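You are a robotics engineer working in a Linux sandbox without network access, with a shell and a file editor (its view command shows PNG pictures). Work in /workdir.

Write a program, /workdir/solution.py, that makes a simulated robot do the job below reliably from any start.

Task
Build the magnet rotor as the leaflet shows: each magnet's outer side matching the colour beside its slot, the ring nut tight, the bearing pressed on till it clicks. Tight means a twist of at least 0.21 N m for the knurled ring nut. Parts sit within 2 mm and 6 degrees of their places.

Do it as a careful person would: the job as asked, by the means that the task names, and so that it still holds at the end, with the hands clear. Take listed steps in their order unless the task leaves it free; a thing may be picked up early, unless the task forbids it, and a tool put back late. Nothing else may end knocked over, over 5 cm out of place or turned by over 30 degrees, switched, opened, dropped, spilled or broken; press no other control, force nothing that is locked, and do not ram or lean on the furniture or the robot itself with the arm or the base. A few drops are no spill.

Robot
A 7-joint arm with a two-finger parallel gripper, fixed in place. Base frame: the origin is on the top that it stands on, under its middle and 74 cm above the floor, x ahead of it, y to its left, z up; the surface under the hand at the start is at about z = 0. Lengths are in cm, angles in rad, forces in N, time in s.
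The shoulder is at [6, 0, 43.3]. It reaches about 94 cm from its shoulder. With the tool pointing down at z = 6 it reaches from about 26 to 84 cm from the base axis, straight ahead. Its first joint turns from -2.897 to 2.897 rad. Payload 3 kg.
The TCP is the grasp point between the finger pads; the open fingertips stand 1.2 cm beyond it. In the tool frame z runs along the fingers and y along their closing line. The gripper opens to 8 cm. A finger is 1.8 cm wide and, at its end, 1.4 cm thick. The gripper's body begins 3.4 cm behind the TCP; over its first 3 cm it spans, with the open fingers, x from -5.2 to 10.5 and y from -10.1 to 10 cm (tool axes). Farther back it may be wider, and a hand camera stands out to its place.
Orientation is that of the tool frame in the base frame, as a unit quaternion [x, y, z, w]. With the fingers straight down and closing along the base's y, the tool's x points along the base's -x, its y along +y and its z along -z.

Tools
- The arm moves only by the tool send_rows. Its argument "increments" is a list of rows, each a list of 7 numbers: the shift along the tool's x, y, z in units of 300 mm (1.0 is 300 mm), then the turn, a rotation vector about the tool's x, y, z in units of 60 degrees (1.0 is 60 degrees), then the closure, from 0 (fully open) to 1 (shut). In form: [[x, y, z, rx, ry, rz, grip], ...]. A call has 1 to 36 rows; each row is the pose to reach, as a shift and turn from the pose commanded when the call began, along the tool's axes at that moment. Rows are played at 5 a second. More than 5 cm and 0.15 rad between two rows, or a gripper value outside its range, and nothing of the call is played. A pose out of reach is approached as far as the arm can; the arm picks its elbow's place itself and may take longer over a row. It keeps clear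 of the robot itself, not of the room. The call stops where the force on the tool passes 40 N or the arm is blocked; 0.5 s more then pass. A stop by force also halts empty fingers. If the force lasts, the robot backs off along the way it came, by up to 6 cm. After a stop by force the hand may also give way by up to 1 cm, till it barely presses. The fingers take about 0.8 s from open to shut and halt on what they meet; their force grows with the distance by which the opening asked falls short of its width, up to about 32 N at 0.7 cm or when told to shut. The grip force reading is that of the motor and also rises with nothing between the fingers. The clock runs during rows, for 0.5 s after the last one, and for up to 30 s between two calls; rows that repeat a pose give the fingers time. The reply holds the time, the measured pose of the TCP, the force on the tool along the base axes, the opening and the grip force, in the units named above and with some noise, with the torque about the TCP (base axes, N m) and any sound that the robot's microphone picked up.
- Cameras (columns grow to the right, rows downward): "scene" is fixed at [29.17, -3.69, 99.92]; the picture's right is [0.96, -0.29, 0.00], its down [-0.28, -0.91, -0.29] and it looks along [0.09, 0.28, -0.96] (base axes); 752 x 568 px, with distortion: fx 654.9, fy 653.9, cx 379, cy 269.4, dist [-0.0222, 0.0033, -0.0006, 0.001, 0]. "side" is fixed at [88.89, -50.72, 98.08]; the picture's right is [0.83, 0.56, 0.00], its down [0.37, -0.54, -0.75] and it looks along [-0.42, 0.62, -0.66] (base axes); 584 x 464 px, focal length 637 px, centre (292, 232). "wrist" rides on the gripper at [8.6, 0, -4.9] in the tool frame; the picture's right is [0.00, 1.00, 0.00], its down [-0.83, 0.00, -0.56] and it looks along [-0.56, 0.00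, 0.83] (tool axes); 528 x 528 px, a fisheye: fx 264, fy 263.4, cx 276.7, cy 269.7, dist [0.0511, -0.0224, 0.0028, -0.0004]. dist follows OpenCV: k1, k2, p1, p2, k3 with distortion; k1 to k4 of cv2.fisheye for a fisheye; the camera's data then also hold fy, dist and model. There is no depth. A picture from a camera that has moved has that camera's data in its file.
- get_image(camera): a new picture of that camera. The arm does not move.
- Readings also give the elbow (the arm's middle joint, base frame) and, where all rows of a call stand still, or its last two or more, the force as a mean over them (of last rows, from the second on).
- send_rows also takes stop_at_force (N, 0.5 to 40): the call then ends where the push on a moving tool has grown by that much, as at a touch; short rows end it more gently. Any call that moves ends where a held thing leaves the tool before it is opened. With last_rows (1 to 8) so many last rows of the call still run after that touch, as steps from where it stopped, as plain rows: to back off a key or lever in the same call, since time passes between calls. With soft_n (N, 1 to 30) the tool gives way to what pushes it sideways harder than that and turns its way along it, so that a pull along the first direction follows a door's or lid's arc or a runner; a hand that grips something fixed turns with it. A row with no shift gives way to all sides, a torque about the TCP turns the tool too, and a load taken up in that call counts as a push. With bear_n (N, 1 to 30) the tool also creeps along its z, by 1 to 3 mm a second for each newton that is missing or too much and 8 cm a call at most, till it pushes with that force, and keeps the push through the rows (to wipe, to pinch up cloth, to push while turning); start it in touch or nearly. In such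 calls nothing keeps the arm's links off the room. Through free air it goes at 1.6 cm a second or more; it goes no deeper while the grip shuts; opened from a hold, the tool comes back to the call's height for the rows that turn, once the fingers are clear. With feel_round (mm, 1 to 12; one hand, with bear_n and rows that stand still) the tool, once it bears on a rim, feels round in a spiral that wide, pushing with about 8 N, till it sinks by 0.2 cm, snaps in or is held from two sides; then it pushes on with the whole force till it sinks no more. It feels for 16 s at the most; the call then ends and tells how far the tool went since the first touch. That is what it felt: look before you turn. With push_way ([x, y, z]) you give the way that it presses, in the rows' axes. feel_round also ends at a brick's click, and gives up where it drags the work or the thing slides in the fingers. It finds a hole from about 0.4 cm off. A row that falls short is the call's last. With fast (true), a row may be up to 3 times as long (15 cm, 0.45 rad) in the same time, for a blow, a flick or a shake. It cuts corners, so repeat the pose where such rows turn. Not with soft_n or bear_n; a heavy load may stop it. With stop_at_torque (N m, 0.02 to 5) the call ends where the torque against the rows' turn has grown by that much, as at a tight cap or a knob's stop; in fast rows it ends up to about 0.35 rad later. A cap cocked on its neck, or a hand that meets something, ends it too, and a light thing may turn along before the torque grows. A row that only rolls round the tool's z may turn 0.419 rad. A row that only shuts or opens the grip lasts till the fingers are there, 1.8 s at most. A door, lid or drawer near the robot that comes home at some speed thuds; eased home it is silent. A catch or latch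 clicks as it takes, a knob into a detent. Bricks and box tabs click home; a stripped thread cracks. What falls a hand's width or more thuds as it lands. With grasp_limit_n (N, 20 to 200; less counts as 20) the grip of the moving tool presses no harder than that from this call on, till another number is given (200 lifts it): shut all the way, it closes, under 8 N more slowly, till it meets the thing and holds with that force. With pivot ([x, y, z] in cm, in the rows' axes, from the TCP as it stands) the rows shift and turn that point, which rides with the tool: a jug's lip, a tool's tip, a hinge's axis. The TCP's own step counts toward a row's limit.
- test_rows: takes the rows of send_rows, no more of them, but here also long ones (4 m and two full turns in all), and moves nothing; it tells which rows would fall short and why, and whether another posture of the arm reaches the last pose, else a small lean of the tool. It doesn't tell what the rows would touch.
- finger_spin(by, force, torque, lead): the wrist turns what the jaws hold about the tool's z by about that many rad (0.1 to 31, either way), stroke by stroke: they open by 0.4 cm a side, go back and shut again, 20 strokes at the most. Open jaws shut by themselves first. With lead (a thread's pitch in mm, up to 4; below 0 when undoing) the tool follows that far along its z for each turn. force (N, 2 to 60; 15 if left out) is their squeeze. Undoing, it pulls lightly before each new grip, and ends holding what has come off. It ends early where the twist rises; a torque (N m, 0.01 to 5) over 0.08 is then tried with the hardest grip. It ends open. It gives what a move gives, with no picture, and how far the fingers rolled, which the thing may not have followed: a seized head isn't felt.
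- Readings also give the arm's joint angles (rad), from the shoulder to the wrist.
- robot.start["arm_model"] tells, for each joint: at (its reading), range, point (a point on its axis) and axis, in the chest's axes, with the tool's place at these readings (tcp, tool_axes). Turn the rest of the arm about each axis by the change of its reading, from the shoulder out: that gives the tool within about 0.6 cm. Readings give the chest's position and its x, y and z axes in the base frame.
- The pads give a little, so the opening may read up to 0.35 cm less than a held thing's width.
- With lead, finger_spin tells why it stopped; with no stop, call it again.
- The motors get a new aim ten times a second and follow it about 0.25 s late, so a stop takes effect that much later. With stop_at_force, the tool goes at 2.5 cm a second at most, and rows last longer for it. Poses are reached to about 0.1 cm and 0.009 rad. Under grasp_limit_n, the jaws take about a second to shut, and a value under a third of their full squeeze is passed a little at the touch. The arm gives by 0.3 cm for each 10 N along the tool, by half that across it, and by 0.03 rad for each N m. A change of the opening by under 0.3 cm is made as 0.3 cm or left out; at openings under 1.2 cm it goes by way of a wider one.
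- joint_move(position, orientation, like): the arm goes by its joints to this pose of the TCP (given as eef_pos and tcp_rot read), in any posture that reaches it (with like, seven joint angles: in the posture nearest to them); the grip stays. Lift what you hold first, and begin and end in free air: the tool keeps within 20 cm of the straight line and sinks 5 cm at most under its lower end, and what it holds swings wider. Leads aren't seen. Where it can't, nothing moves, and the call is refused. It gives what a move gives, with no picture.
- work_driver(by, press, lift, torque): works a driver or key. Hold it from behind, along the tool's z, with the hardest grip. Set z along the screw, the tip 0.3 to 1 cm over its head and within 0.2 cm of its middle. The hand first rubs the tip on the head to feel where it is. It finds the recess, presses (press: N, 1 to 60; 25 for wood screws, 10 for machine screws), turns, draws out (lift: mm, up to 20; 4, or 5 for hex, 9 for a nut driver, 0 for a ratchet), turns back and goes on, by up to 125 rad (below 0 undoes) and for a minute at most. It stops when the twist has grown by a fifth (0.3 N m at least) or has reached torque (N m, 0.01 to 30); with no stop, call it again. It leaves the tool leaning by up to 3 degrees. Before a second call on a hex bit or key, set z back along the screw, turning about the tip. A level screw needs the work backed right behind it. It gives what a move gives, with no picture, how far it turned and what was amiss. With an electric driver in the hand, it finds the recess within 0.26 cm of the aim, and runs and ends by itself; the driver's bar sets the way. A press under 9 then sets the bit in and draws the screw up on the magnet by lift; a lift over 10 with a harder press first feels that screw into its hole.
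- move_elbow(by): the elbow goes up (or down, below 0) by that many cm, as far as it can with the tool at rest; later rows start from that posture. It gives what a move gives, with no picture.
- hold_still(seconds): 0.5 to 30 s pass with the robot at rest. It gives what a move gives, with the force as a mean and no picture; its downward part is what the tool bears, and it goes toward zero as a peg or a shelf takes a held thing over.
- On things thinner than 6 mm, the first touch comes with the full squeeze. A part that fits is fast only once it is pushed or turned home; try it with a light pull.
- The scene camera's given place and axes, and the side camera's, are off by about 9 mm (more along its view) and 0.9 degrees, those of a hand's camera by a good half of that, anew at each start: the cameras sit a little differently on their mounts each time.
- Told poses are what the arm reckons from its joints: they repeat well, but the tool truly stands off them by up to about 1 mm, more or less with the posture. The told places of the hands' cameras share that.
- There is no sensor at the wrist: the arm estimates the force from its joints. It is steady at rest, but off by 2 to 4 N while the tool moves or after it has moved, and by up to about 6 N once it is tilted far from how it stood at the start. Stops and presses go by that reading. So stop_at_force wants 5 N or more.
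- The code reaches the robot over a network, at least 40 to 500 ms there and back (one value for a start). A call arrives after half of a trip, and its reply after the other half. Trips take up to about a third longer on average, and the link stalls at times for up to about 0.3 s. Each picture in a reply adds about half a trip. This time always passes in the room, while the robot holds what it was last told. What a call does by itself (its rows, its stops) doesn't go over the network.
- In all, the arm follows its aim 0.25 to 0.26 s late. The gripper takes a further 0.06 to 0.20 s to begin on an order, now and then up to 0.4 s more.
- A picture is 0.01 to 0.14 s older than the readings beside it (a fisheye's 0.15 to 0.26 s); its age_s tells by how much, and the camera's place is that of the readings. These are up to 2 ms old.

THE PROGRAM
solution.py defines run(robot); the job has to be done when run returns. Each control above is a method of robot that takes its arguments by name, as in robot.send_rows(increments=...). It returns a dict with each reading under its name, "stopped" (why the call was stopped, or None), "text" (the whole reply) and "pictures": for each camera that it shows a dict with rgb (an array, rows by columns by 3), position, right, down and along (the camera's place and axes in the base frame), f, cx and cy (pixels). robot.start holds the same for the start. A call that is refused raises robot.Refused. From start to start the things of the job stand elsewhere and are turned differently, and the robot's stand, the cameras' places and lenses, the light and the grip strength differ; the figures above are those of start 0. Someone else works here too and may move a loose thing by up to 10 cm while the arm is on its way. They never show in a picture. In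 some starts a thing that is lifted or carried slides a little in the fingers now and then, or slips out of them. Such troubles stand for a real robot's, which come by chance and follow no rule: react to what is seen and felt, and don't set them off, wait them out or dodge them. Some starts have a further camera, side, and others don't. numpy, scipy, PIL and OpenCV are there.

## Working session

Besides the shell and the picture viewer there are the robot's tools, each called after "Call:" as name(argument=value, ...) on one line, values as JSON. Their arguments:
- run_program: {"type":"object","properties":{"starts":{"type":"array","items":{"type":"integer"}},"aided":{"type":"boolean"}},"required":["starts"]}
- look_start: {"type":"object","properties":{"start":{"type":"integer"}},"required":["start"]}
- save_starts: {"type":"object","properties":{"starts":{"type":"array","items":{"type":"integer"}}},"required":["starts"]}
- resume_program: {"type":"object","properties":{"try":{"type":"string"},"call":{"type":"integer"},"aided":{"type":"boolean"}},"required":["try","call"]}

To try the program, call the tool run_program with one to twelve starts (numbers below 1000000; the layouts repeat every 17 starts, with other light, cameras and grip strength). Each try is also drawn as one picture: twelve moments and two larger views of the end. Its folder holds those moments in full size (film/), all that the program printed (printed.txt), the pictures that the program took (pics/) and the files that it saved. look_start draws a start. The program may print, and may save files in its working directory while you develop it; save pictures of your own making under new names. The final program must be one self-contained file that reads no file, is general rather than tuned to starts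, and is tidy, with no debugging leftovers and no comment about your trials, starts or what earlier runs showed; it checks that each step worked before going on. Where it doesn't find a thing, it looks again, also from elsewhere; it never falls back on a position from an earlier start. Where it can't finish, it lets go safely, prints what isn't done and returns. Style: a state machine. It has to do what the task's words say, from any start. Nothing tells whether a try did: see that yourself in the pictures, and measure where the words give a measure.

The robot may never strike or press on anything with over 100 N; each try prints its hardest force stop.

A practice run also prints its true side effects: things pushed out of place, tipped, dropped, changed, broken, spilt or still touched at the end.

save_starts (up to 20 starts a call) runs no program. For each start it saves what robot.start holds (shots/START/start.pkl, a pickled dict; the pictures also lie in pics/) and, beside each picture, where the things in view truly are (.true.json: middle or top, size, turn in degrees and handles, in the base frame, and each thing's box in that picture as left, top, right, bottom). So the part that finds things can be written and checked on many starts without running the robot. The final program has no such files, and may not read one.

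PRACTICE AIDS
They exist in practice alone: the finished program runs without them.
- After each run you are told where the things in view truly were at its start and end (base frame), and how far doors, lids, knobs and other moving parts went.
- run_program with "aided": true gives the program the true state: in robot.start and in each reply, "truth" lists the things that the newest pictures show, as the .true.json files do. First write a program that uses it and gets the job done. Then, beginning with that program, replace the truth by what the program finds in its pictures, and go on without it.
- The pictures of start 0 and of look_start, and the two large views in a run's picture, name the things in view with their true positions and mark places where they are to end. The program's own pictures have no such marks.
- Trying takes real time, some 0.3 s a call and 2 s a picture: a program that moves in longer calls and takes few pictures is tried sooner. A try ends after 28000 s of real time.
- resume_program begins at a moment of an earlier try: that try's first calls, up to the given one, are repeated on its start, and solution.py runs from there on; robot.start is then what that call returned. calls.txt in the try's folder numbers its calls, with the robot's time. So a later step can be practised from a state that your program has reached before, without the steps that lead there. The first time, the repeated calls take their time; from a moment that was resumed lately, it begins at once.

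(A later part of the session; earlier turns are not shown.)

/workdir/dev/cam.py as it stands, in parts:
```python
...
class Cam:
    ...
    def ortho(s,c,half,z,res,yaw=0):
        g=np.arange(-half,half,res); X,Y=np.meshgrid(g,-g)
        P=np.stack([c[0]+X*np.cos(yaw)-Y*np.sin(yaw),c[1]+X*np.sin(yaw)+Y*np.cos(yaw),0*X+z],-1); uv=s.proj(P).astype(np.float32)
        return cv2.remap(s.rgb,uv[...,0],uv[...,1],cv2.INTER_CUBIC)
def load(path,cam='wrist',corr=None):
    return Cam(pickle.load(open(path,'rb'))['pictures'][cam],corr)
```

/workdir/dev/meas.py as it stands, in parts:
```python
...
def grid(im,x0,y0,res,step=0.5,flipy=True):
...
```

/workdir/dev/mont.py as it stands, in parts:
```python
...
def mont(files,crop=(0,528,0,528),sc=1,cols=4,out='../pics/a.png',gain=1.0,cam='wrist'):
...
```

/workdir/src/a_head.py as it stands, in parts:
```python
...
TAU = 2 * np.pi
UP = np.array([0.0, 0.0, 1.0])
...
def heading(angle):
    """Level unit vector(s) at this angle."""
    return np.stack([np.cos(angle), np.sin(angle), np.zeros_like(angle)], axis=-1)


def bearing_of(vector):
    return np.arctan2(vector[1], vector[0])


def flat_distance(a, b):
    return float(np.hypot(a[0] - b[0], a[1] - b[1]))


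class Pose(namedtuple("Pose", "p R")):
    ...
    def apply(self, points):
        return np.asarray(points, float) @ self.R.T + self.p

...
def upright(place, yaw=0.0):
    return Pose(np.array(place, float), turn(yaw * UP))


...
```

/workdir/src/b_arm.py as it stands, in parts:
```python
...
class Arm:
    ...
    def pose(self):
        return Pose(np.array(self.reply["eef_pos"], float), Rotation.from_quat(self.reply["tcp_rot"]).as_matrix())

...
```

```bash
cd /workdir; cat dev/cam.py dev/mont.py dev/dbg.py dev/meas.py; cat dev/e8.py
```

```text
import numpy as np, cv2, pickle
from scipy.spatial.transform import Rotation as Rot
class Cam:
    def __init__(s, pic, corr=None):
        s.pic=pic; s.rgb=pic['rgb']; s.f=np.array([pic['f'],pic.get('fy',pic['f'])]); s.c=np.array([pic['cx'],pic['cy']])
        s.k=np.array(pic.get('dist',np.zeros(5)),float); s.fish=pic.get('model')=='fisheye'
        R=np.array([pic['right'],pic['down'],pic['along']]).T
        u,_,vt=np.linalg.svd(R); s.R0=u@vt; s.p0=np.array(pic['position'],float); s.set(np.zeros(6) if corr is None else corr)
    def set(s,c):
        s.p=s.p0+s.R0@c[:3]; s.R=s.R0@Rot.from_rotvec(c[3:6]).as_matrix(); return s
    def proj(s,P):
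        q=(np.asarray(P,float)-s.p)@s.R
        if s.fish:
            r=np.hypot(q[...,0],q[...,1])+1e-12; t=np.arctan2(r,q[...,2]); k=s.k
            td=t*(1+k[0]*t**2+k[1]*t**4+k[2]*t**6+k[3]*t**8)
            return q[...,:2]*(td/r)[...,None]*s.f+s.c
        x,y=q[...,0]/q[...,2],q[...,1]/q[...,2]; r2=x*x+y*y; k=s.k
        m=1+k[0]*r2+k[1]*r2**2+k[4]*r2**3
        return np.stack([x*m+2*k[2]*x*y+k[3]*(r2+2*x*x), y*m+k[2]*(r2+2*y*y)+2*k[3]*x*y],-1)*s.f+s.c
    def ray(s,uv):
        d=(np.asarray(uv,float)-s.c)/s.f
        if s.fish:
            td=np.linalg.norm(d,axis=-1)+1e-12; t=td.copy(); k=s.k
            for _ in range(8): t=td/(1+k[0]*t**2+k[1]*t**4+k[2]*t**6+k[3]*t**8)
            v=np.concatenate([d*(np.sin(t)/td)[...,None],np.cos(t)[...,None]],-1)
        else:
            u=cv2.undistortPoints(d.reshape(-1,1,2),np.eye(3),s.k).reshape(d.shape)
            v=np.concatenate([u,np.ones(d.shape[:-1]+(1,))],-1)
        return v@s.R.T
    def onz(s,uv,z):
        v=s.ray(uv); return s.p+v*((z-s.p[2])/v[...,2])[...,None]
    def ortho(s,c,half,z,res,yaw=0):
        g=np.arange(-half,half,res); X,Y=np.meshgrid(g,-g)
        P=np.stack([c[0]+X*np.cos(yaw)-Y*np.sin(yaw),c[1]+X*np.sin(yaw)+Y*np.cos(yaw),0*X+z],-1); uv=s.proj(P).astype(np.float32)
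        return cv2.remap(s.rgb,uv[...,0],uv[...,1],cv2.INTER_CUBIC)
def load(path,cam='wrist',corr=None):
    return Cam(pickle.load(open(path,'rb'))['pictures'][cam],corr)
import pickle,cv2,numpy as np
def mont(files,crop=(0,528,0,528),sc=1,cols=4,out='../pics/a.png',gain=1.0,cam='wrist'):
    ims=[]
    for f in files:
        im=pickle.load(open(f,'rb'))['pictures'][cam]['rgb'] if isinstance(f,str) else f
        if crop: im=im[crop[0]:crop[1],crop[2]:crop[3]]
        im=np.clip(im[:,:,::-1]*float(gain),0,255).astype(np.uint8)
        ims.append(cv2.resize(im,None,fx=sc,fy=sc,interpolation=cv2.INTER_CUBIC if sc>=1 else cv2.INTER_AREA))
    while len(ims)%cols: ims.append(ims[0]*0)
    cv2.imwrite(out,np.vstack([np.hstack(ims[i:i+cols]) for i in range(0,len(ims),cols)]))

import pickle
def short(a, tag=''):
    l=a.reply
    extra={k:v for k,v in l.items() if k not in ('stopped','text','time','eef_pos','tcp_rot','ft_force','mean force','torque','finger_gap','grasp_force','joint angles','elbow','chest position','chest axes','pictures','truth') and 'joints allow' not in k and 'stopped in' not in k}
    print(tag, f"t{l['time']}", l['eef_pos'], f'yaw{np.degrees(a.pose.yaw):.1f}', 'F',l.get('mean force',l['ft_force']),'Tz',l['torque'][2],'gap',l['finger_gap'],l['grasp_force'], (l['stopped'] or '')[:60], extra or '')
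def truth(a, *names, tag=None):
    o=a.robot.get_image(camera='wrist')
    if tag: pickle.dump(o, open(f'{tag}.pkl', 'wb'))
    print('     ', '; '.join(f"{t['name'].split()[-1]} {t['centre']} y{t['yaw']:.0f} t{t['tilt']}" for t in o.get('truth',[]) if any(n in t['name'] for n in names) and np.hypot(*(np.array(t['centre'][:2])-a.pose.p[:2]))<5))
from cam import *
from mont import *
def grid(im,x0,y0,res,step=0.5,flipy=True):
    im=im.copy();H,W=im.shape[:2]
    for v in np.arange(np.ceil(x0/step)*step,x0+W*res,step):
        x=int(round((v-x0)/res)); cv2.line(im,(x,H-(14 if v%1==0 else 7)),(x,H),(255,255,0),1); cv2.line(im,(x,0),(x,(14 if v%1==0 else 7)),(255,255,0),1)
        if v%1==0: cv2.putText(im,f'{v:.0f}',(x-5,H-18),0,0.4,(255,255,0),1)
    for v in np.arange(np.floor(y0/step)*step,y0-H*res,-step):
        y=int(round((y0-v)/res)); cv2.line(im,(0,y),((14 if v%1==0 else 7),y),(255,255,0),1); cv2.line(im,(W-(14 if v%1==0 else 7),y),(W,y),(255,255,0),1)
        if v%1==0: cv2.putText(im,f'{v:.0f}',(16,y+4),0,0.4,(255,255,0),1)
    return im
def side(c,xy,half,z0,z1,res,off=0):
    d=np.array(xy)-c.p[:2]; d/=np.linalg.norm(d); n=np.array([d[1],-d[0]])
    U,Z=np.meshgrid(np.arange(-half,half,res),np.arange(z1,z0,-res))
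    P=np.stack([xy[0]+U*n[0]+off*d[0],xy[1]+U*n[1]+off*d[1],Z],-1); uv=c.proj(P).astype(np.float32)
    return cv2.remap(c.rgb,uv[...,0],uv[...,1],cv2.INTER_CUBIC)
def run(robot):
    a = Arm(robot); F=np.array([52.29,-4.23,0]); rad=np.radians; O=platform_points()
    def to(p,hover,gap=None):
        r=a.route([p.raised(hover),p],4,O); a.travel(r,O,gap)
    a.move(a.aim.at_height(22),gap=8)
    C=np.array([37,13.4,0]); g=tool_pose(C+1.35*UP,rad(200)); to(g,5); a.place_exactly(g); a.set_gap(0); short(a,'grip')
    g=tool_pose(F+9.4*UP,rad(180)); to(g,5); truth(a,'plate',tag='pl1')
    s=a.touch(g.at_height(9.2),8); short(a,'down'); a.set_gap(7.2); a.move(g.at_height(15)); truth(a,'plate','core',tag='pl2')
    C=np.array([65.2,-4,0]); g=tool_pose(C+1.45*UP,rad(0)); to(g,5,4.5); a.place_exactly(g); a.set_gap(0); short(a,'grip')
    g=tool_pose(F+10.5*UP,rad(180)); to(g,4); truth(a,'nut',tag='nu1')
    s=a.touch(g.at_height(10.2),6); short(a,'down'); truth(a,'nut',tag='nu2')
    for k in range(4):
        a.take(robot.finger_spin(by=25,force=15,torque=0.3,lead=1.0)); short(a,'spin'); truth(a,'nut','core','plate','shaft',tag=f'nu3{k}')
        if a.reply['fingers rolled']<10: print(a.reply['text'].split('chest axes')[1]); break
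    a.take(robot.finger_spin(by=3,force=15,torque=0.3,lead=1.0)); short(a,'spin'); truth(a,'nut','core','plate','shaft')
    a.aim=a.pose; a.gap_asked=a.gap; a.set_gap(4.5); a.move(a.aim.at_height(15)); truth(a,'nut',tag='nu4')
    C=np.array([74,-4.1,0]); g=tool_pose(C+1.35*UP,rad(220)); to(g,5,4.5); a.place_exactly(g); a.set_gap(0); short(a,'grip')
    g=tool_pose(F+11.9*UP,rad(180)); to(g,3); a.place_exactly(g.at_height(13.9)); truth(a,'bearing',tag='be1')
    s=a.touch(g.at_height(11.0),5); short(a,'down')
    for f in (5,8,11,14,18,22,26,30):
        a.send([a.aim]*8,bear_n=f); short(a,f'bear{f}'); truth(a,'bearing',tag='be2')
        if 'click' in a.reply['text']: print(a.reply['text'].split('chest axes')[1])
    a.set_gap(4.5); a.move(a.aim.at_height(15)); truth(a,'bearing',tag='be3')
    print(a.sounds)
```

View /workdir/start0/pics/000_scene.png

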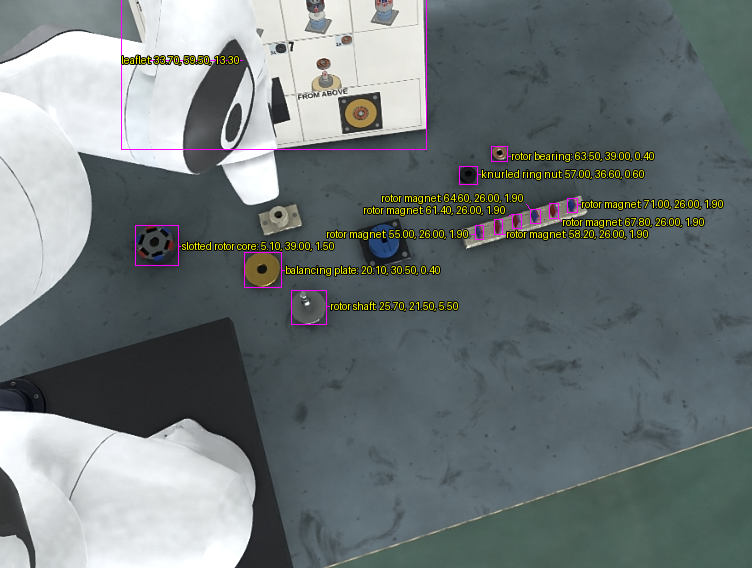

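```bash
cd /workdir; ls shots/0 shots/0/pics; cat shots/0/pics/*scene.true.json | head -60; ls runs/003_start10 runs/002_start0; python3 -c "
import pickle
s=pickle.load(open('shots/0/start.pkl','rb'))
print(s.keys())
for k,p in s['pictures'].items():
    print(k,{a:b for a,b in p.items() if a!='rgb'})
"
```

```text
shots/0:
pics
start.pkl

shots/0/pics:
000_scene.json
000_scene.png
000_scene.true.json
000_side.json
000_side.png
000_side.true.json
000_wrist.json
000_wrist.png
000_wrist.true.json
{"time_s": 0.0, "things": [{"name": "rotor shaft", "centre": [25.7, 21.5, 5.5], "size": [5.3, 5.3, 11.0], "yaw": 20.0, "tilt": 0, "foot_top_z": [0.0, 11.0], "box": [291, 290, 326, 324]}, {"name": "balancing plate", "centre": [20.1, 30.5, 0.4], "size": [5.7, 5.7, 0.8], "yaw": 9.0, "tilt": 0, "foot_top_z": [0.0, 0.8], "box": [244, 252, 281, 287]}, {"name": "slotted rotor core", "centre": [5.1, 39.0, 1.5], "size": [5.8, 5.8, 3.0], "yaw": -148.0, "tilt": 0, "foot_top_z": [0.0, 3.0], "box": [135, 225, 178, 265]}, {"name": "rotor magnet", "centre": [55.0, 26.0, 1.9], "size": [0.5, 1.6, 3.0], "yaw": 0.0, "tilt": 0, "foot_top_z": [0.4, 3.4], "box": [475, 225, 483, 239]}, {"name": "rotor magnet", "centre": [58.2, 26.0, 1.9], "size": [0.5, 1.6, 3.0], "yaw": -180.0, "tilt": 0, "foot_top_z": [0.4, 3.4], "box": [494, 219, 502, 234]}, {"name": "rotor magnet", "centre": [61.4, 26.0, 1.9], "size": [0.5, 1.6, 3.0], "yaw": -180.0, "tilt": 0, "foot_top_z": [0.4, 3.4], "box": [512, 214, 521, 228]}, {"name": "rotor magnet", "centre": [64.6, 26.0, 1.9], "size": [0.5, 1.6, 3.0], "yaw": 0.0, "tilt": 0, "foot_top_z": [0.4, 3.4], "box": [530, 209, 540, 223]}, {"name": "rotor magnet", "centre": [67.8, 26.0, 1.9], "size": [0.5, 1.6, 3.0], "yaw": -180.0, "tilt": 0, "foot_top_z": [0.4, 3.4], "box": [549, 203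, 558, 218]}, {"name": "rotor magnet", "centre": [71.0, 26.0, 1.9], "size": [0.5, 1.6, 3.0], "yaw": 0.0, "tilt": 0, "foot_top_z": [0.4, 3.4], "box": [567, 198, 577, 212]}, {"name": "knurled ring nut", "centre": [57.0, 36.6, 0.6], "size": [2.8, 2.8, 1.2], "yaw": -40.0, "tilt": 0, "foot_top_z": [0.0, 1.2], "box": [459, 166, 477, 184]}, {"name": "rotor bearing", "centre": [63.5, 39.0, 0.4], "size": [2.6, 2.6, 0.8], "yaw": -22.0, "tilt": 0, "foot_top_z": [0.0, 0.8], "box": [491, 146, 507, 161]}, {"name": "leaflet", "centre": [33.7, 59.5, 13.3], "size": [42.0, 19.3, 26.5], "yaw": -8.0, "tilt": 0, "foot_top_z": [0.0, 26.5], "box": [121, -34, 426, 149]}]}runs/002_start0:
calls.txt
core.pkl
core2.pkl
film
film.png
fix.pkl
fix2.pkl
leaf.pkl
leaf2.pkl
nut.pkl
pics
plate.pkl
printed.txt
rack.pkl
shaft.pkl
solution.py

runs/003_start10:
b0.pkl
c0.pkl
c1.pkl
c2.pkl
calls.txt
f0.pkl
f1.pkl
f2.pkl
f3.pkl
f4.pkl
f5.pkl
f6.pkl
f7.pkl
f8.pkl
f9.pkl
film
film.png
g10.pkl
g3.pkl
g6.pkl
g8.pkl
g9.pkl
n0.pkl
n1.pkl
pics
printed.txt
r0.pkl
r1.pkl
r2.pkl
s0.pkl
s1.pkl
s2.pkl
s3.pkl
s4.pkl
s5.pkl
s6.pkl
solution.py
dict_keys(['stopped', 'text', 'time', 'eef_pos', 'tcp_rot', 'ft_force', 'torque', 'finger_gap', 'grasp_force', 'joint angles', 'elbow', 'chest position', 'chest axes', 'pictures', 'arm_model'])
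scene {'position': array([29.17, -3.69, 99.92]), 'right': array([ 0.9557, -0.2944,  0.    ]), 'down': array([-0.2817, -0.9144, -0.2908]), 'along': array([ 0.0856,  0.2779, -0.9568]), 'f': 654.9, 'cx': 379.0, 'cy': 269.4, 'fy': 653.9, 'dist': array([-0.0222,  0.0033, -0.0006,  0.001 ,  0.    ]), 'model': 'radial', 'age_s': 0.079}
wrist {'position': array([16.45, 34.78, 37.66]), 'right': array([-0.0013,  1.    , -0.0022]), 'down': array([0.8271, 0.0023, 0.562 ]), 'along': array([ 0.562 , -0.001 , -0.8271]), 'f': 264.0, 'cx': 276.7, 'cy': 269.7, 'fy': 263.4, 'dist': array([ 0.0511, -0.0224,  0.0028, -0.0004]), 'model': 'fisheye', 'age_s': 0.214}
side {'position': array([ 88.89, -50.72,  98.08]), 'right': array([0.8263, 0.5632, 0.    ]), 'down': array([ 0.3705, -0.5436, -0.7532]), 'along': array([-0.4242,  0.6223, -0.6578]), 'f': 637.4, 'cx': 292.0, 'cy': 232.0, 'age_s': 0.078}
```

```bash
cd /workdir/dev; python3 -c "
from mont import *
mont([f'../shots/{k}/start.pkl' for k in range(0,9)],crop=None,sc=0.7,cols=3,cam='scene',out='../pics/a.png')
" 2>&1 | tail -1
python3 - <<'E'
import pickle,json,numpy as np,glob
for k in range(17):
    s=pickle.load(open(f'/workdir/shots/{k}/start.pkl','rb'))
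    T={}
    for f in glob.glob(f'/workdir/shots/{k}/pics/*.true.json'):
        for t in json.load(open(f))['things']:
            T[(t['name'],tuple(t['centre']))]=t
    p=s['pictures']['scene']
    o=' '.join(f"{n.split()[-1][:4]}({c[0]:.0f},{c[1]:.0f})" for (n,c) in sorted(T) if 'magnet' not in n)
    m=[c for (n,c) in T if 'magnet' in n]
    print(k,list(s['pictures']),p['rgb'].shape[:2],round(p['f']),p['position'].round(),s['eef_pos'],o,'mag',m[0][:2],m[-1][:2],len(m), [t['yaw'] for (n,c),t in T.items() if n=='leaflet'])
E
```

```text
0 ['scene', 'wrist', 'side'] (568, 752) 655 [ 29.  -4. 100.] [25.03, 34.79, 32.75] plat(20,30) nut(57,37) leaf(34,60) bear(64,39) shaf(26,22) core(5,39) mag (55.0, 26.0) (71.0, 26.0) 6 [-8.0]
1 ['scene', 'wrist', 'side'] (568, 752) 775 [ -8. -69. 133.] [27.73, -31.05, 29.77] plat(30,0) nut(22,-41) leaf(56,-37) bear(39,-59) shaf(30,-12) core(27,-22) mag (21.0, -50.0) (21.0, -66.0) 6 [-84.0]
2 ['scene', 'wrist', 'side'] (568, 752) 722 [ 38.   6. 102.] [50.05, 2.05, 34.82] plat(10,37) nut(57,41) bear(63,43) shaf(22,31) core(56,21) mag (55.0, 31.0) (71.0, 31.0) 6 []
3 ['scene', 'wrist', 'side'] (568, 752) 480 [75.  7. 98.] [48.28, -4.3, 29.16] plat(33,8) nut(61,38) bear(72,29) shaf(21,33) core(58,15) mag (65.0, 21.0) (81.0, 21.0) 6 []
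4 ['scene', 'wrist', 'side'] (568, 752) 683 [ 45.   8. 102.] [24.28, 39.3, 26.09] plat(10,35) nut(49,38) leaf(52,58) bear(71,36) shaf(40,20) core(57,43) mag (55.0, 31.0) (71.0, 31.0) 6 [1.0]
5 ['scene', 'wrist', 'side'] (568, 752) 775 [ 39. -20. 100.] [35.06, -38.83, 33.8] plat(57,6) nut(60,-10) bear(76,-13) shaf(45,5) core(38,16) mag (60.8, -17.0) (72.1, -28.3) 6 []
6 ['scene', 'wrist', 'side'] (568, 752) 547 [67. 13. 99.] [51.24, 1.87, 33.47] plat(28,33) nut(46,45) bear(59,51) shaf(36,43) core(29,20) mag (55.0, 31.0) (71.0, 31.0) 6 []
7 ['scene', 'wrist', 'side'] (568, 752) 581 [53. 11. 98.] [48.14, 5.87, 26.56] plat(17,24) nut(41,36) bear(49,35) shaf(31,42) core(34,14) mag (45.0, 26.0) (61.0, 26.0) 6 []
8 ['scene', 'wrist', 'side'] (568, 752) 775 [ 67.   9. 137.] [47.27, -11.15, 31.2] plat(34,23) nut(63,-21) leaf(71,8) bear(73,-21) shaf(54,-4) core(34,-8) mag (53.7, -24.0) (65.1, -35.4) 6 [-52.0]
9 ['scene', 'wrist', 'side'] (568, 752) 775 [ 17.  10. 103.] [55.47, 7.71, 25.86] plat(10,48) nut(47,33) bear(57,40) shaf(21,34) core(37,22) mag (55.0, 31.0) (71.0, 31.0) 6 []
10 ['scene', 'wrist', 'side'] (568, 752) 664 [23. -7. 98.] [33.26, -36.35, 33.67] plat(37,13) nut(65,-4) bear(74,-4) shaf(48,-20) core(28,6) mag (60.8, -17.0) (72.1, -28.3) 6 []
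11 ['scene', 'wrist', 'side'] (568, 752) 775 [60. 18. 97.] [34.72, 33.88, 31.84] plat(48,20) nut(42,41) leaf(18,50) bear(55,57) shaf(38,36) core(33,23) mag (52.3, 39.6) (63.6, 50.9) 6 [32.0]
12 ['scene', 'wrist', 'side'] (568, 752) 669 [  4. -59.  97.] [29.74, -44.91, 31.13] plat(20,-30) nut(32,-47) leaf(61,-34) bear(40,-55) shaf(19,-42) core(24,-20) mag (31.0, -55.0) (31.0, -71.0) 6 [-82.0]
13 ['scene', 'wrist', 'side'] (568, 752) 666 [38.  4. 96.] [17.36, 45.31, 26.62] plat(23,26) nut(45,25) leaf(32,61) bear(69,43) shaf(31,35) core(35,24) mag (55.0, 31.0) (71.0, 31.0) 6 [11.0]
14 ['scene', 'wrist', 'side'] (568, 752) 762 [51. 44. 96.] [50.62, 12.78, 33.69] plat(18,24) nut(58,43) bear(72,38) shaf(34,39) core(49,41) mag (55.0, 31.0) (71.0, 31.0) 6 []
15 ['scene', 'wrist', 'side'] (568, 752) 775 [ 71.   7. 131.] [30.42, 41.06, 31.16] plat(15,25) nut(35,48) leaf(27,66) bear(51,54) shaf(35,38) core(47,29) mag (52.3, 46.7) (63.6, 58.0) 6 [30.0]
16 ['scene', 'wrist', 'side'] (568, 752) 609 [30. 47. 95.] [51.45, 8.4, 33.43] plat(20,25) nut(56,35) bear(50,35) shaf(22,25) core(40,33) mag (50.0, 21.0) (66.0, 21.0) 6 []
```

View /workdir/pics/a.png

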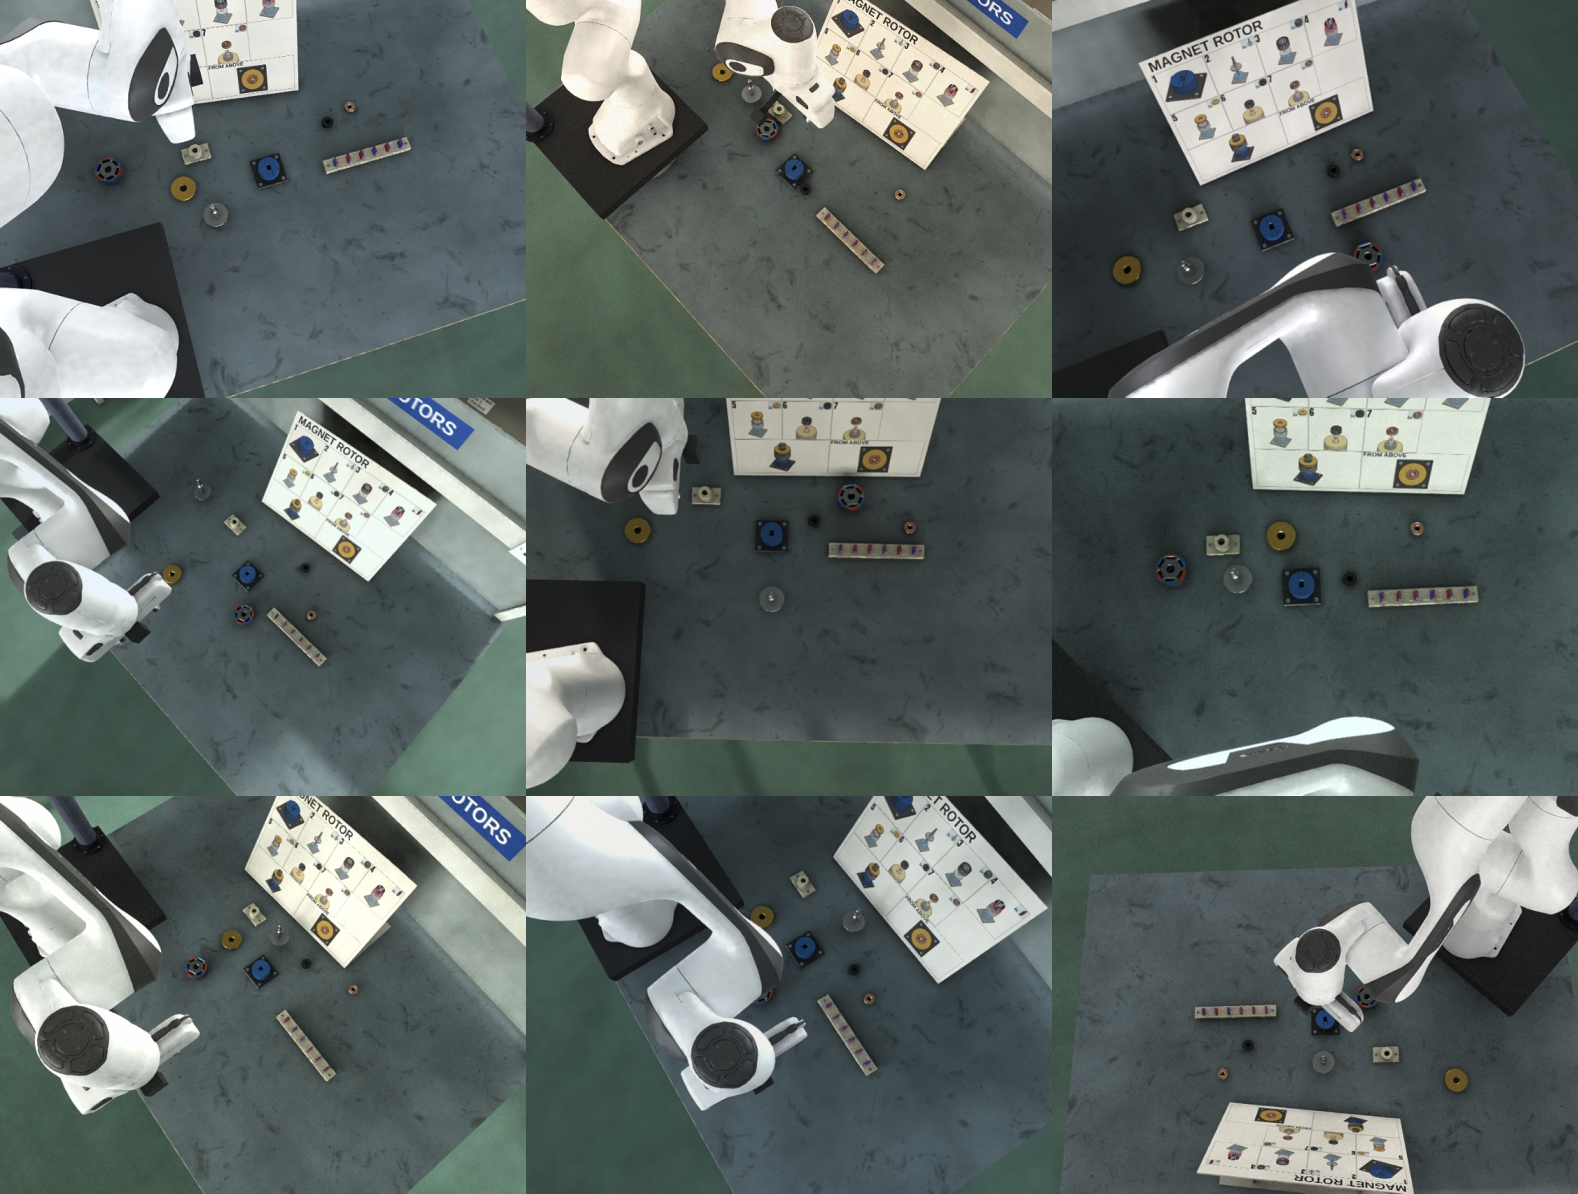

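```bash
cd /workdir/dev; python3 -c "
from mont import *
mont([f'../shots/{k}/start.pkl' for k in (0,1,3,8,11,12,15,16)],crop=None,sc=0.75,cols=4,cam='wrist',out='../pics/a.png')
"
```

```text
(no output)
```

View /workdir/pics/a.png

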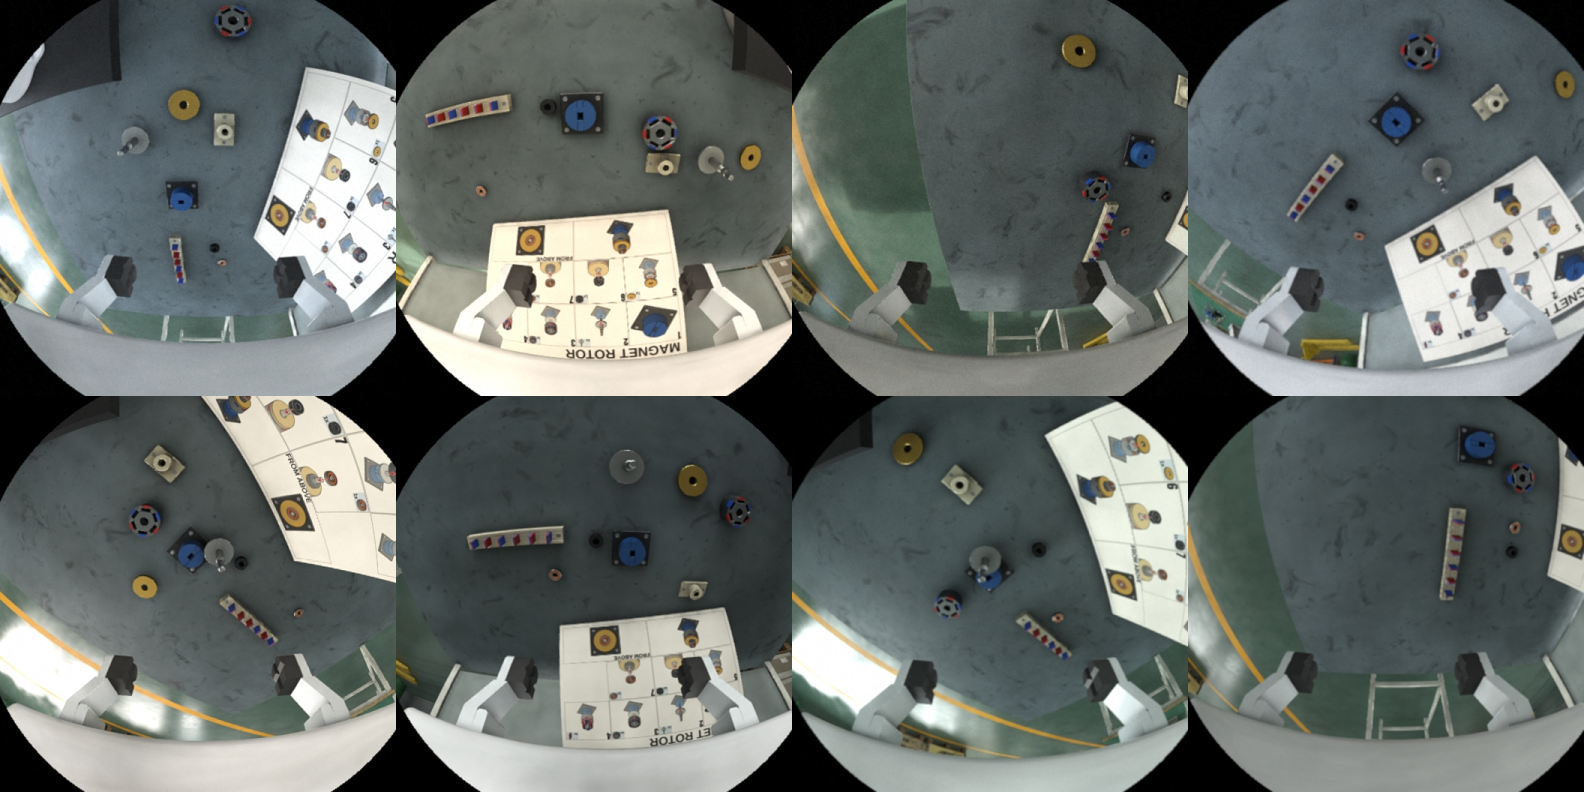

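```bash
cd /workdir; python3 - <<'E'
import pickle,numpy as np
from scipy.spatial.transform import Rotation as R
np.set_printoptions(precision=4,suppress=True)
for k in (0,1,2,3,4,5):
    s=pickle.load(open(f'shots/{k}/start.pkl','rb')); w=s['pictures']['wrist']
    Rt=R.from_quat(s['tcp_rot']).as_matrix(); C=np.array([w['right'],w['down'],w['along']]).T
    print(s['tcp_rot'], Rt.T@(w['position']-s['eef_pos']), R.from_matrix(Rt.T@C).as_euler('zyx',degrees=True), w['cx'],w['cy'],w['f'],w['dist'], np.array(s['arm_model']['tool_axes'])[2])
o=pickle.load(open('runs/003_start10/f3.pkl','rb')); print(o.keys(), o.get('tcp_rot'), o['text'][:600])
E
grep -h tcp_rot runs/00*/printed.txt | head -5; sed -n 1,12p runs/011_start10/calls.txt | cut -c1-200
```

```text
[0.0, 1.0, 0.0, 0.0] [ 8.58 -0.01 -4.91] [ 89.9085 -34.1955   0.0724] 276.7 269.7 264.0 [ 0.0511 -0.0224  0.0028 -0.0004] [-0.0004 -0.0006 -1.    ]
[0.0, 1.0, 0.0, 0.0] [ 8.61  0.   -4.9 ] [ 89.9278 -34.278   -0.0403] 276.7 269.7 264.0 [ 0.0511 -0.0224  0.0028 -0.0004] [ 0.0001 -0.0001 -1.    ]
[0.0, 1.0, 0.0, 0.0] [ 8.57 -0.01 -4.9 ] [ 90.0148 -34.1382   0.0482] 276.7 269.7 264.0 [ 0.0511 -0.0224  0.0028 -0.0004] [-0.0004  0.     -1.    ]
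[0.0, 1.0, 0.0, 0.0] [ 8.6   0.03 -4.89] [ 89.999  -34.2733  -0.0127] 276.7 269.7 264.0 [ 0.0511 -0.0224  0.0028 -0.0004] [-0.0003  0.0002 -1.    ]
[0.001, 1.0, -0.001, -0.001] [ 8.6098 -0.007  -4.8928] [ 89.9066 -34.2241  -0.0979] 276.7 269.7 264.0 [ 0.0511 -0.0224  0.0028 -0.0004] [-0.0014 -0.0017 -1.    ]
[-0.001, 1.0, 0.0, 0.0] [ 8.6    -0.0028 -4.9   ] [ 90.062  -34.2701   0.0231] 276.7 269.7 264.0 [ 0.0511 -0.0224  0.0028 -0.0004] [-0.0003 -0.0002 -1.    ]
dict_keys(['stopped', 'text', 'taken', 'pictures']) None taken
## leaf time: 4.1 | eef_pos: [32.57, 48.98, 25.25] | tcp_rot: [-0.646, 0.743, 0.115, 0.133] | ft_force: [0.5, -0.8, 0.4] | mean force: [0.51, -0.72, 0.44] | torque: [0.03, 0.01, -0.01] | finger_gap: 8.01 | grasp_force: 0.0 | joint angles: [0.892, 0.243, 0.206, 2.402, 0.386, 0.185, -0.717] | elbow: [14.4, 13.1, 72.0] | joints allow a turn about the tool's z of: [3.142, -4.014] | chest position: [0.02, -0.01, 43.3] | chest axes: [[1.0, 0.0, 0.0], [0.0, 1.0, 0.0], [0.0, 0.0, 1.0]] pics []
## leaf2 time: 6.7 | eef_pos: [32.58, 50.35, 21.39] | tcp_rot: [-0.629, 0.72, 0.195, 0.221] | ft_force: [-1.1, -0.2, 0.4] | mean force: [-1.04, -0.13, 0.26] | torque: [-0.05, -0.04, -0.02] | finger_gap: 8.01 | grasp_force: 0.0 | joint angles: [0.264, 0.607, 0.93, 2.368, 0.84, -0.284, -1.356] | elbow: [25.6, 12.1, 66.5] | joints allow a turn about the tool's z of: [4.014, -4.538] | chest position: [0.02, -0.01, 43.3] | chest axes: [[1.0, 0.0, 0.0], [0.0, 1.0, 0.0], [0.0, 0.0, 1.0]] pics []
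## fix time: 12.4 | eef_pos: [41.29, 25.91, 8.83] | tcp_rot: [0.002, 1.0, -0.003, -0.002] | ft_force: [0.7, -0.7, 1.0] | mean force: [1.04, -0.51, 0.7] | torque: [-0.13, 0.12, 0.07] | finger_gap: 8.01 | grasp_force: 0.0 | joint angles: [1.0, 0.543, -0.232, 2.475, 0.693, 0.185, 0.119] | elbow: [20.1, 18.5, 66.22] | joints allow a turn about the tool's z of: [2.269, -5.061] | chest position: [0.02, -0.01, 43.3] | chest axes: [[1.0, 0.0, 0.0], [0.0, 1.0, 0.0], [0.0, 0.0, 1.0]] pics []
## fix2 time: 17.0 | eef_pos: [44.15, 25.91, 8.32] | tcp_rot: [0.001, 0.962, 0.002, -0.273] | ft_force: [0.0, 0.4, 1.4] | mean force: [0.22, 0.56, 0.8] | torque: [-0.06, -0.05, 0.02] | finger_gap: 8.01 | grasp_force: 0.1 | joint angles: [0.925, 0.728, -0.398, 2.065, 0.654, 1.018, 0.03] | elbow: [24.61, 19.38, 61.8] | joints allow a turn about the tool's z of: [2.269, -4.712] | chest position: [0.02, -0.01, 43.3] | chest axes: [[1.0, 0.0, 0.0], [0.0, 1.0, 0.0], [0.0, 0.0, 1.0]] pics []
## rack time: 21.6 | eef_pos: [59.38, 25.96, 8.84] | tcp_rot: [-0.004, 1.0, 0.001, 0.003] | ft_force: [1.7, -0.5, 1.2] | mean force: [1.69, -0.3, 1.08] | torque: [0.09, 0.16, -0.04] | finger_gap: 8.01 | grasp_force: 0.1 | joint angles: [0.894, 0.805, -0.407, 1.955, 0.628, 0.504, 0.031] | elbow: [26.08, 19.79, 59.8] | joints allow a turn about the tool's z of: [2.269, -4.712] | chest position: [0.02, -0.01, 43.3] | chest axes: [[1.0, 0.0, 0.0], [0.0, 1.0, 0.0], [0.0, 0.0, 1.0]] pics []
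1 2.0 s joint_move
2 3.2 s send_rows
3 4.2 s send_rows
4 5.2 s send_rows
5 6.2 s send_rows
6 7.2 s send_rows
7 7.3 s get_image
8 10.0 s send_rows
9 10.1 s get_image
10 11.4 s send_rows
11 12.6 s send_rows
12 12.7 s get_image
```

```bash
cd /workdir/dev; python3 - <<'E'
from meas import *
corr=np.load('corr10.npy'); print(corr)
R='../runs/003_start10/'
mont([R+f+'.pkl' for f in 'f0 f4 s0 s3 c0 c2 r0 r2 n0 b0'.split()]+['../runs/008_start10/m2c.pkl','../runs/011_start10/be1.pkl'],crop=(60,460,64,464),sc=1,cols=4)
E
```

```text
[-6.08743739e-01 -1.33491976e-01 -3.94345110e-01  1.78635771e-04
 -6.53308846e-04 -2.18014726e-03  5.22915760e+01 -4.23254816e+00
 -7.85171244e-01  2.69677961e+00  6.52586704e-01]
```

View /workdir/pics/a.png

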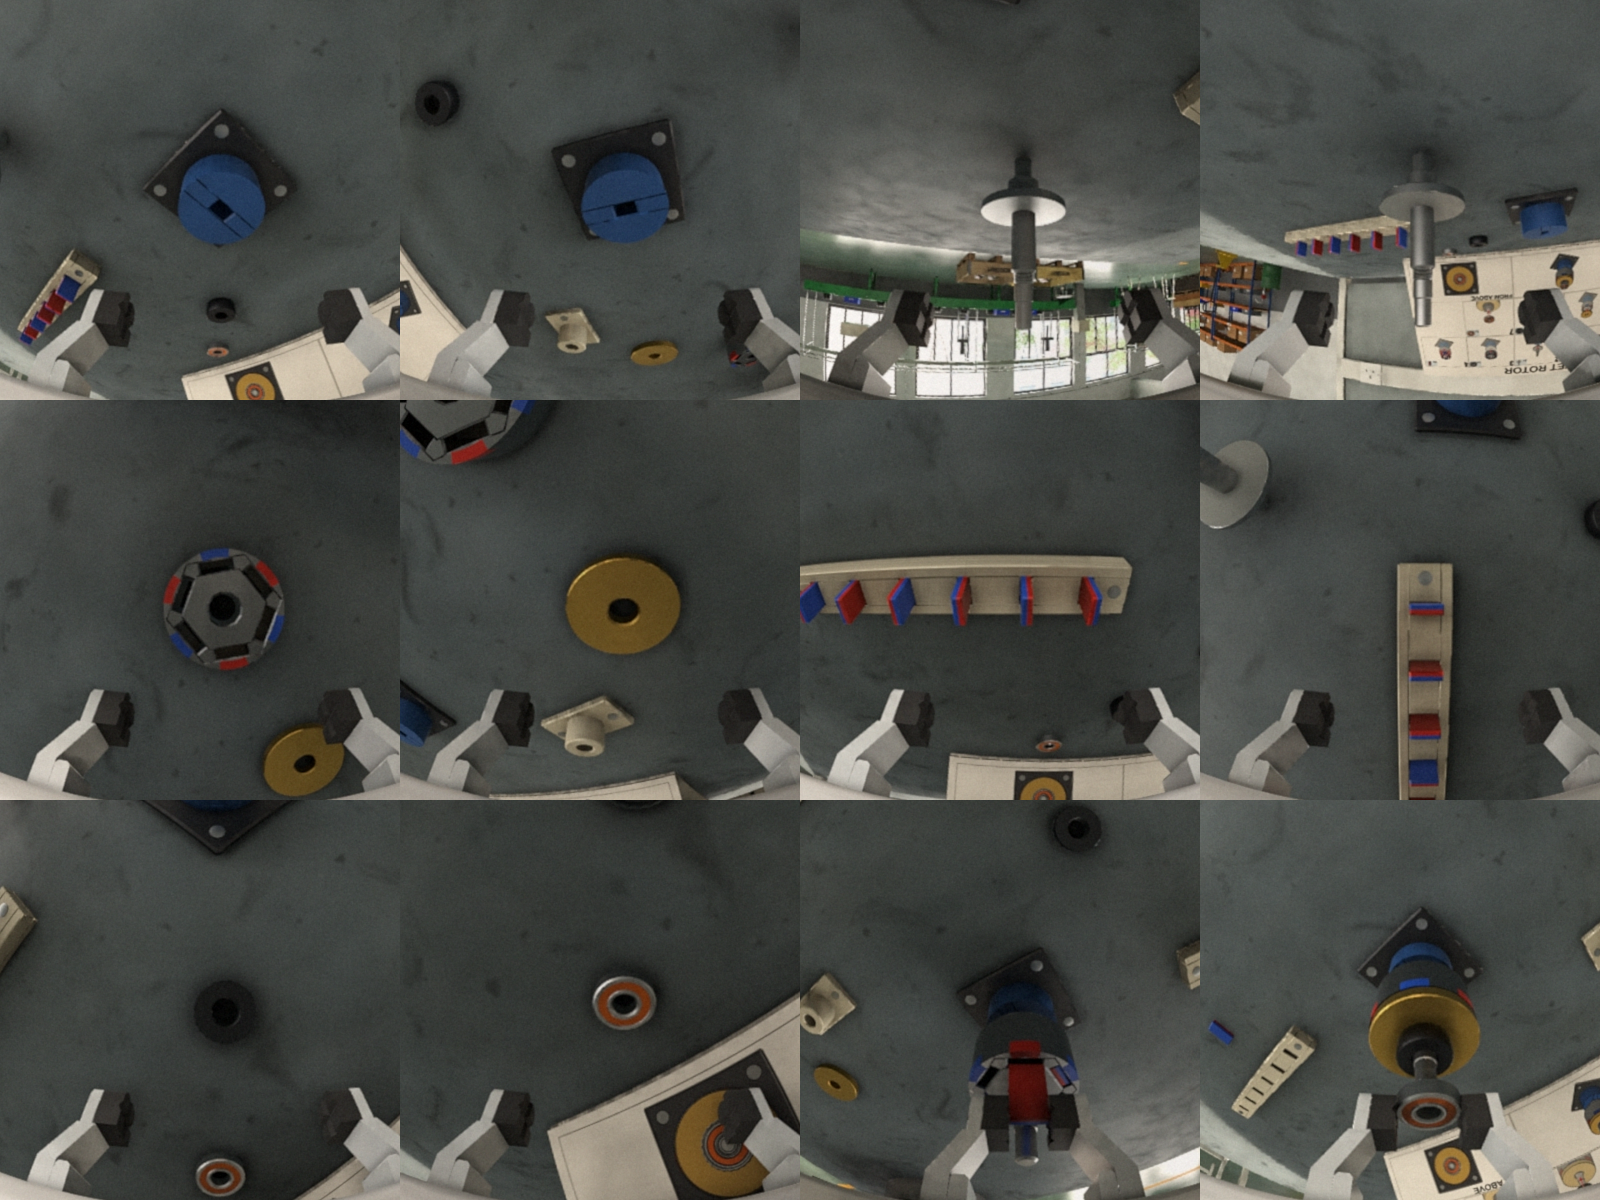

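```bash
cd /workdir/src; git init -q .. 2>/dev/null; mv b_arm.py c_arm.py
cat > b_things.py <<'E'


# ---------------------------------------------------------------- shapes

class Solid(namedtuple("Solid", "middle half round")):
    """A box along its frame's axes, or the upright cylinder that fills such a box."""

    def blocks(self, eye, points):
        """Tells for each point whether the solid lies between it and the eye."""
        start, half = points - self.middle, self.half - 0.02
        ray = eye - points + 1e-9
        ends = np.stack([(-half - start) / ray, (half - start) / ray])
        enter, leave = ends.min(axis=0).max(axis=-1).clip(min=0), ends.max(axis=0).min(axis=-1).clip(max=1)
        if not self.round:
            return enter < leave
        start, ray = start[..., :2], ray[..., :2]
        nearest = np.clip(-(start * ray).sum(axis=-1) / (ray * ray).sum(axis=-1), enter, leave)
        return (enter < leave) & (np.linalg.norm(start + nearest[..., None] * ray, axis=-1) < half[0])

    def rim(self, z, inset=0.0, step=0.12):
        """The outline at a height, as rows of a point and a direction."""
        half_x, half_y = self.half[:2] - inset
        outline = circle(half_x, z, step) if self.round else rectangle(half_x, half_y, z, step)
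        return shifted(outline, upright([*self.middle[:2], 0]))

    def edges(self, eye):
        """The lines that bound the solid as seen from the eye."""
        bottom, top = self.middle[2] - self.half[2], self.middle[2] + self.half[2]
        if self.round:
            grazing = np.arccos(min(1.0, self.half[0] / flat_distance(eye, self.middle)))
            corners = self.half[0] * heading(bearing_of(eye - self.middle) + np.array([-grazing, grazing]))
        else:
            corners = self.half * [[1, 1, 0], [1, -1, 0], [-1, 1, 0], [-1, -1, 0]]
        sides = [line(self.middle + corner - self.half[2] * UP, self.middle + corner + self.half[2] * UP)
                 for corner in corners]
        return np.vstack([self.rim(bottom), self.rim(top), *sides])

    def surface(self):
        """Points on the wall and the top."""
        bottom, top = self.middle[2] - self.half[2], self.middle[2] + self.half[2]
        levels = [(z, 0.0) for z in np.arange(top, bottom, -0.9)]
        levels += [(top, inset) for inset in np.arange(0.8, self.half[:2].min(), 0.8)]
        return np.vstack([self.rim(z, inset, 0.7)[:, 0] for z, inset in levels])


def box(x_from, x_to, y_from, y_to, z_from, z_to, is_round=False):
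    low, high = np.array([x_from, y_from, z_from], float), np.array([x_to, y_to, z_to], float)
    return Solid((low + high) / 2, np.abs(high - low) / 2, is_round)


def block(length, width, z_from, z_to):
    return box(-length / 2, length / 2, -width / 2, width / 2, z_from, z_to)


def cylinder(diameter, z_from, z_to):
    return block(diameter, diameter, z_from, z_to)._replace(round=True)


def line(start, end, step=0.12):
    start, way = np.array(start, float), np.subtract(end, start)
    count = int(np.linalg.norm(way) / step) + 1
    return np.array([[start + (k + 0.5) / count * way, way / np.linalg.norm(way)] for k in range(count)])


def circle(radius, z, step=0.12):
    angles = np.linspace(0, TAU, int(TAU * radius / step) + 3, endpoint=False)
    return np.stack([radius * heading(angles) + z * UP, heading(angles + TAU / 4)], axis=1)


def rectangle(half_x, half_y, z, step=0.12):
    corners = [[half_x, half_y, z], [-half_x, half_y, z], [-half_x, -half_y, z], [half_x, -half_y, z]]
    return np.vstack([line(corners[k - 1], corners[k], step) for k in range(4)])


def shifted(edges, pose):
    return np.stack([pose.apply(edges[:, 0]), edges[:, 1] @ pose.R.T], axis=1)


def repeated(edges, place, count):
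    """Copies of edges at a place, evenly round the axis."""
    return np.vstack([shifted(edges, upright([0, 0, 0], k * TAU / count) * upright(place)) for k in range(count)])
E
cat > /workdir/dev/view0.py <<'E'
import sys,pickle,json,glob
sys.path.insert(0,'/workdir/dev')
def build(*names):
    g={}
    exec(''.join(open(f'/workdir/src/{n}').read() for n in names),g)
    return g
E
cd /workdir/dev; python3 - <<'E'
from meas import *
corr=np.load('corr10.npy')[:6]
R='../runs/003_start10/'
ims=[]
def o(f,c,half,z,yaw,res):
    cam=load(R+f+'.pkl',corr=corr); im=cam.ortho(c,half,z,res,np.radians(yaw)); ims.append(cv2.resize(grid(np.clip(im*1.6,0,255).astype(np.uint8),-half,half,res),(520,520)))
for f in sorted(__import__('glob').glob(R+'*.pkl')): pass
import json
T={t['name']+str(i):t for i,t in enumerate(json.load(open('../shots/10/pics/000_scene.true.json'))['things'])}
print({k:(t['centre'],t['yaw']) for k,t in T.items()})
o('f0',(52.29,-4.23),4,0.6,-45,8/520)
o('f0',(52.29,-4.23),2.6,3.0,-45,5.2/520)
c=[t for k,t in T.items() if 'core' in k][0]
o('c0',c['centre'],3.25,3.0,c['yaw'],6.5/520)
m=[t for k,t in T.items() if 'magnet' in k][0]
o('r2',m['centre'],5,1.2,-45,10/520)
c=[t for k,t in T.items() if 'bearing' in k][0]
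o('b0',c['centre'],1.6,0.8,0,3.2/520)
c=[t for k,t in T.items() if 'nut' in k][0]
o('n0',c['centre'],1.8,1.2,0,3.6/520)
mont(ims,crop=None,cols=3)
E
```

```text
{'rotor shaft0': ([48.2, -19.6, 5.5], -115.0), 'balancing plate1': ([37.0, 13.4, 0.4], 131.0), 'slotted rotor core2': ([27.8, 6.1, 1.5], 20.0), 'rotor magnet3': ([60.8, -17.0, 1.9], -45.0), 'rotor magnet4': ([63.1, -19.2, 1.9], 135.0), 'rotor magnet5': ([65.3, -21.5, 1.9], 135.0), 'rotor magnet6': ([67.6, -23.8, 1.9], -45.0), 'rotor magnet7': ([69.9, -26.0, 1.9], 135.0), 'rotor magnet8': ([72.1, -28.3, 1.9], -45.0), 'knurled ring nut9': ([65.2, -4.0, 0.6], 112.0), 'rotor bearing10': ([74.0, -4.1, 0.4], -90.0)}
```

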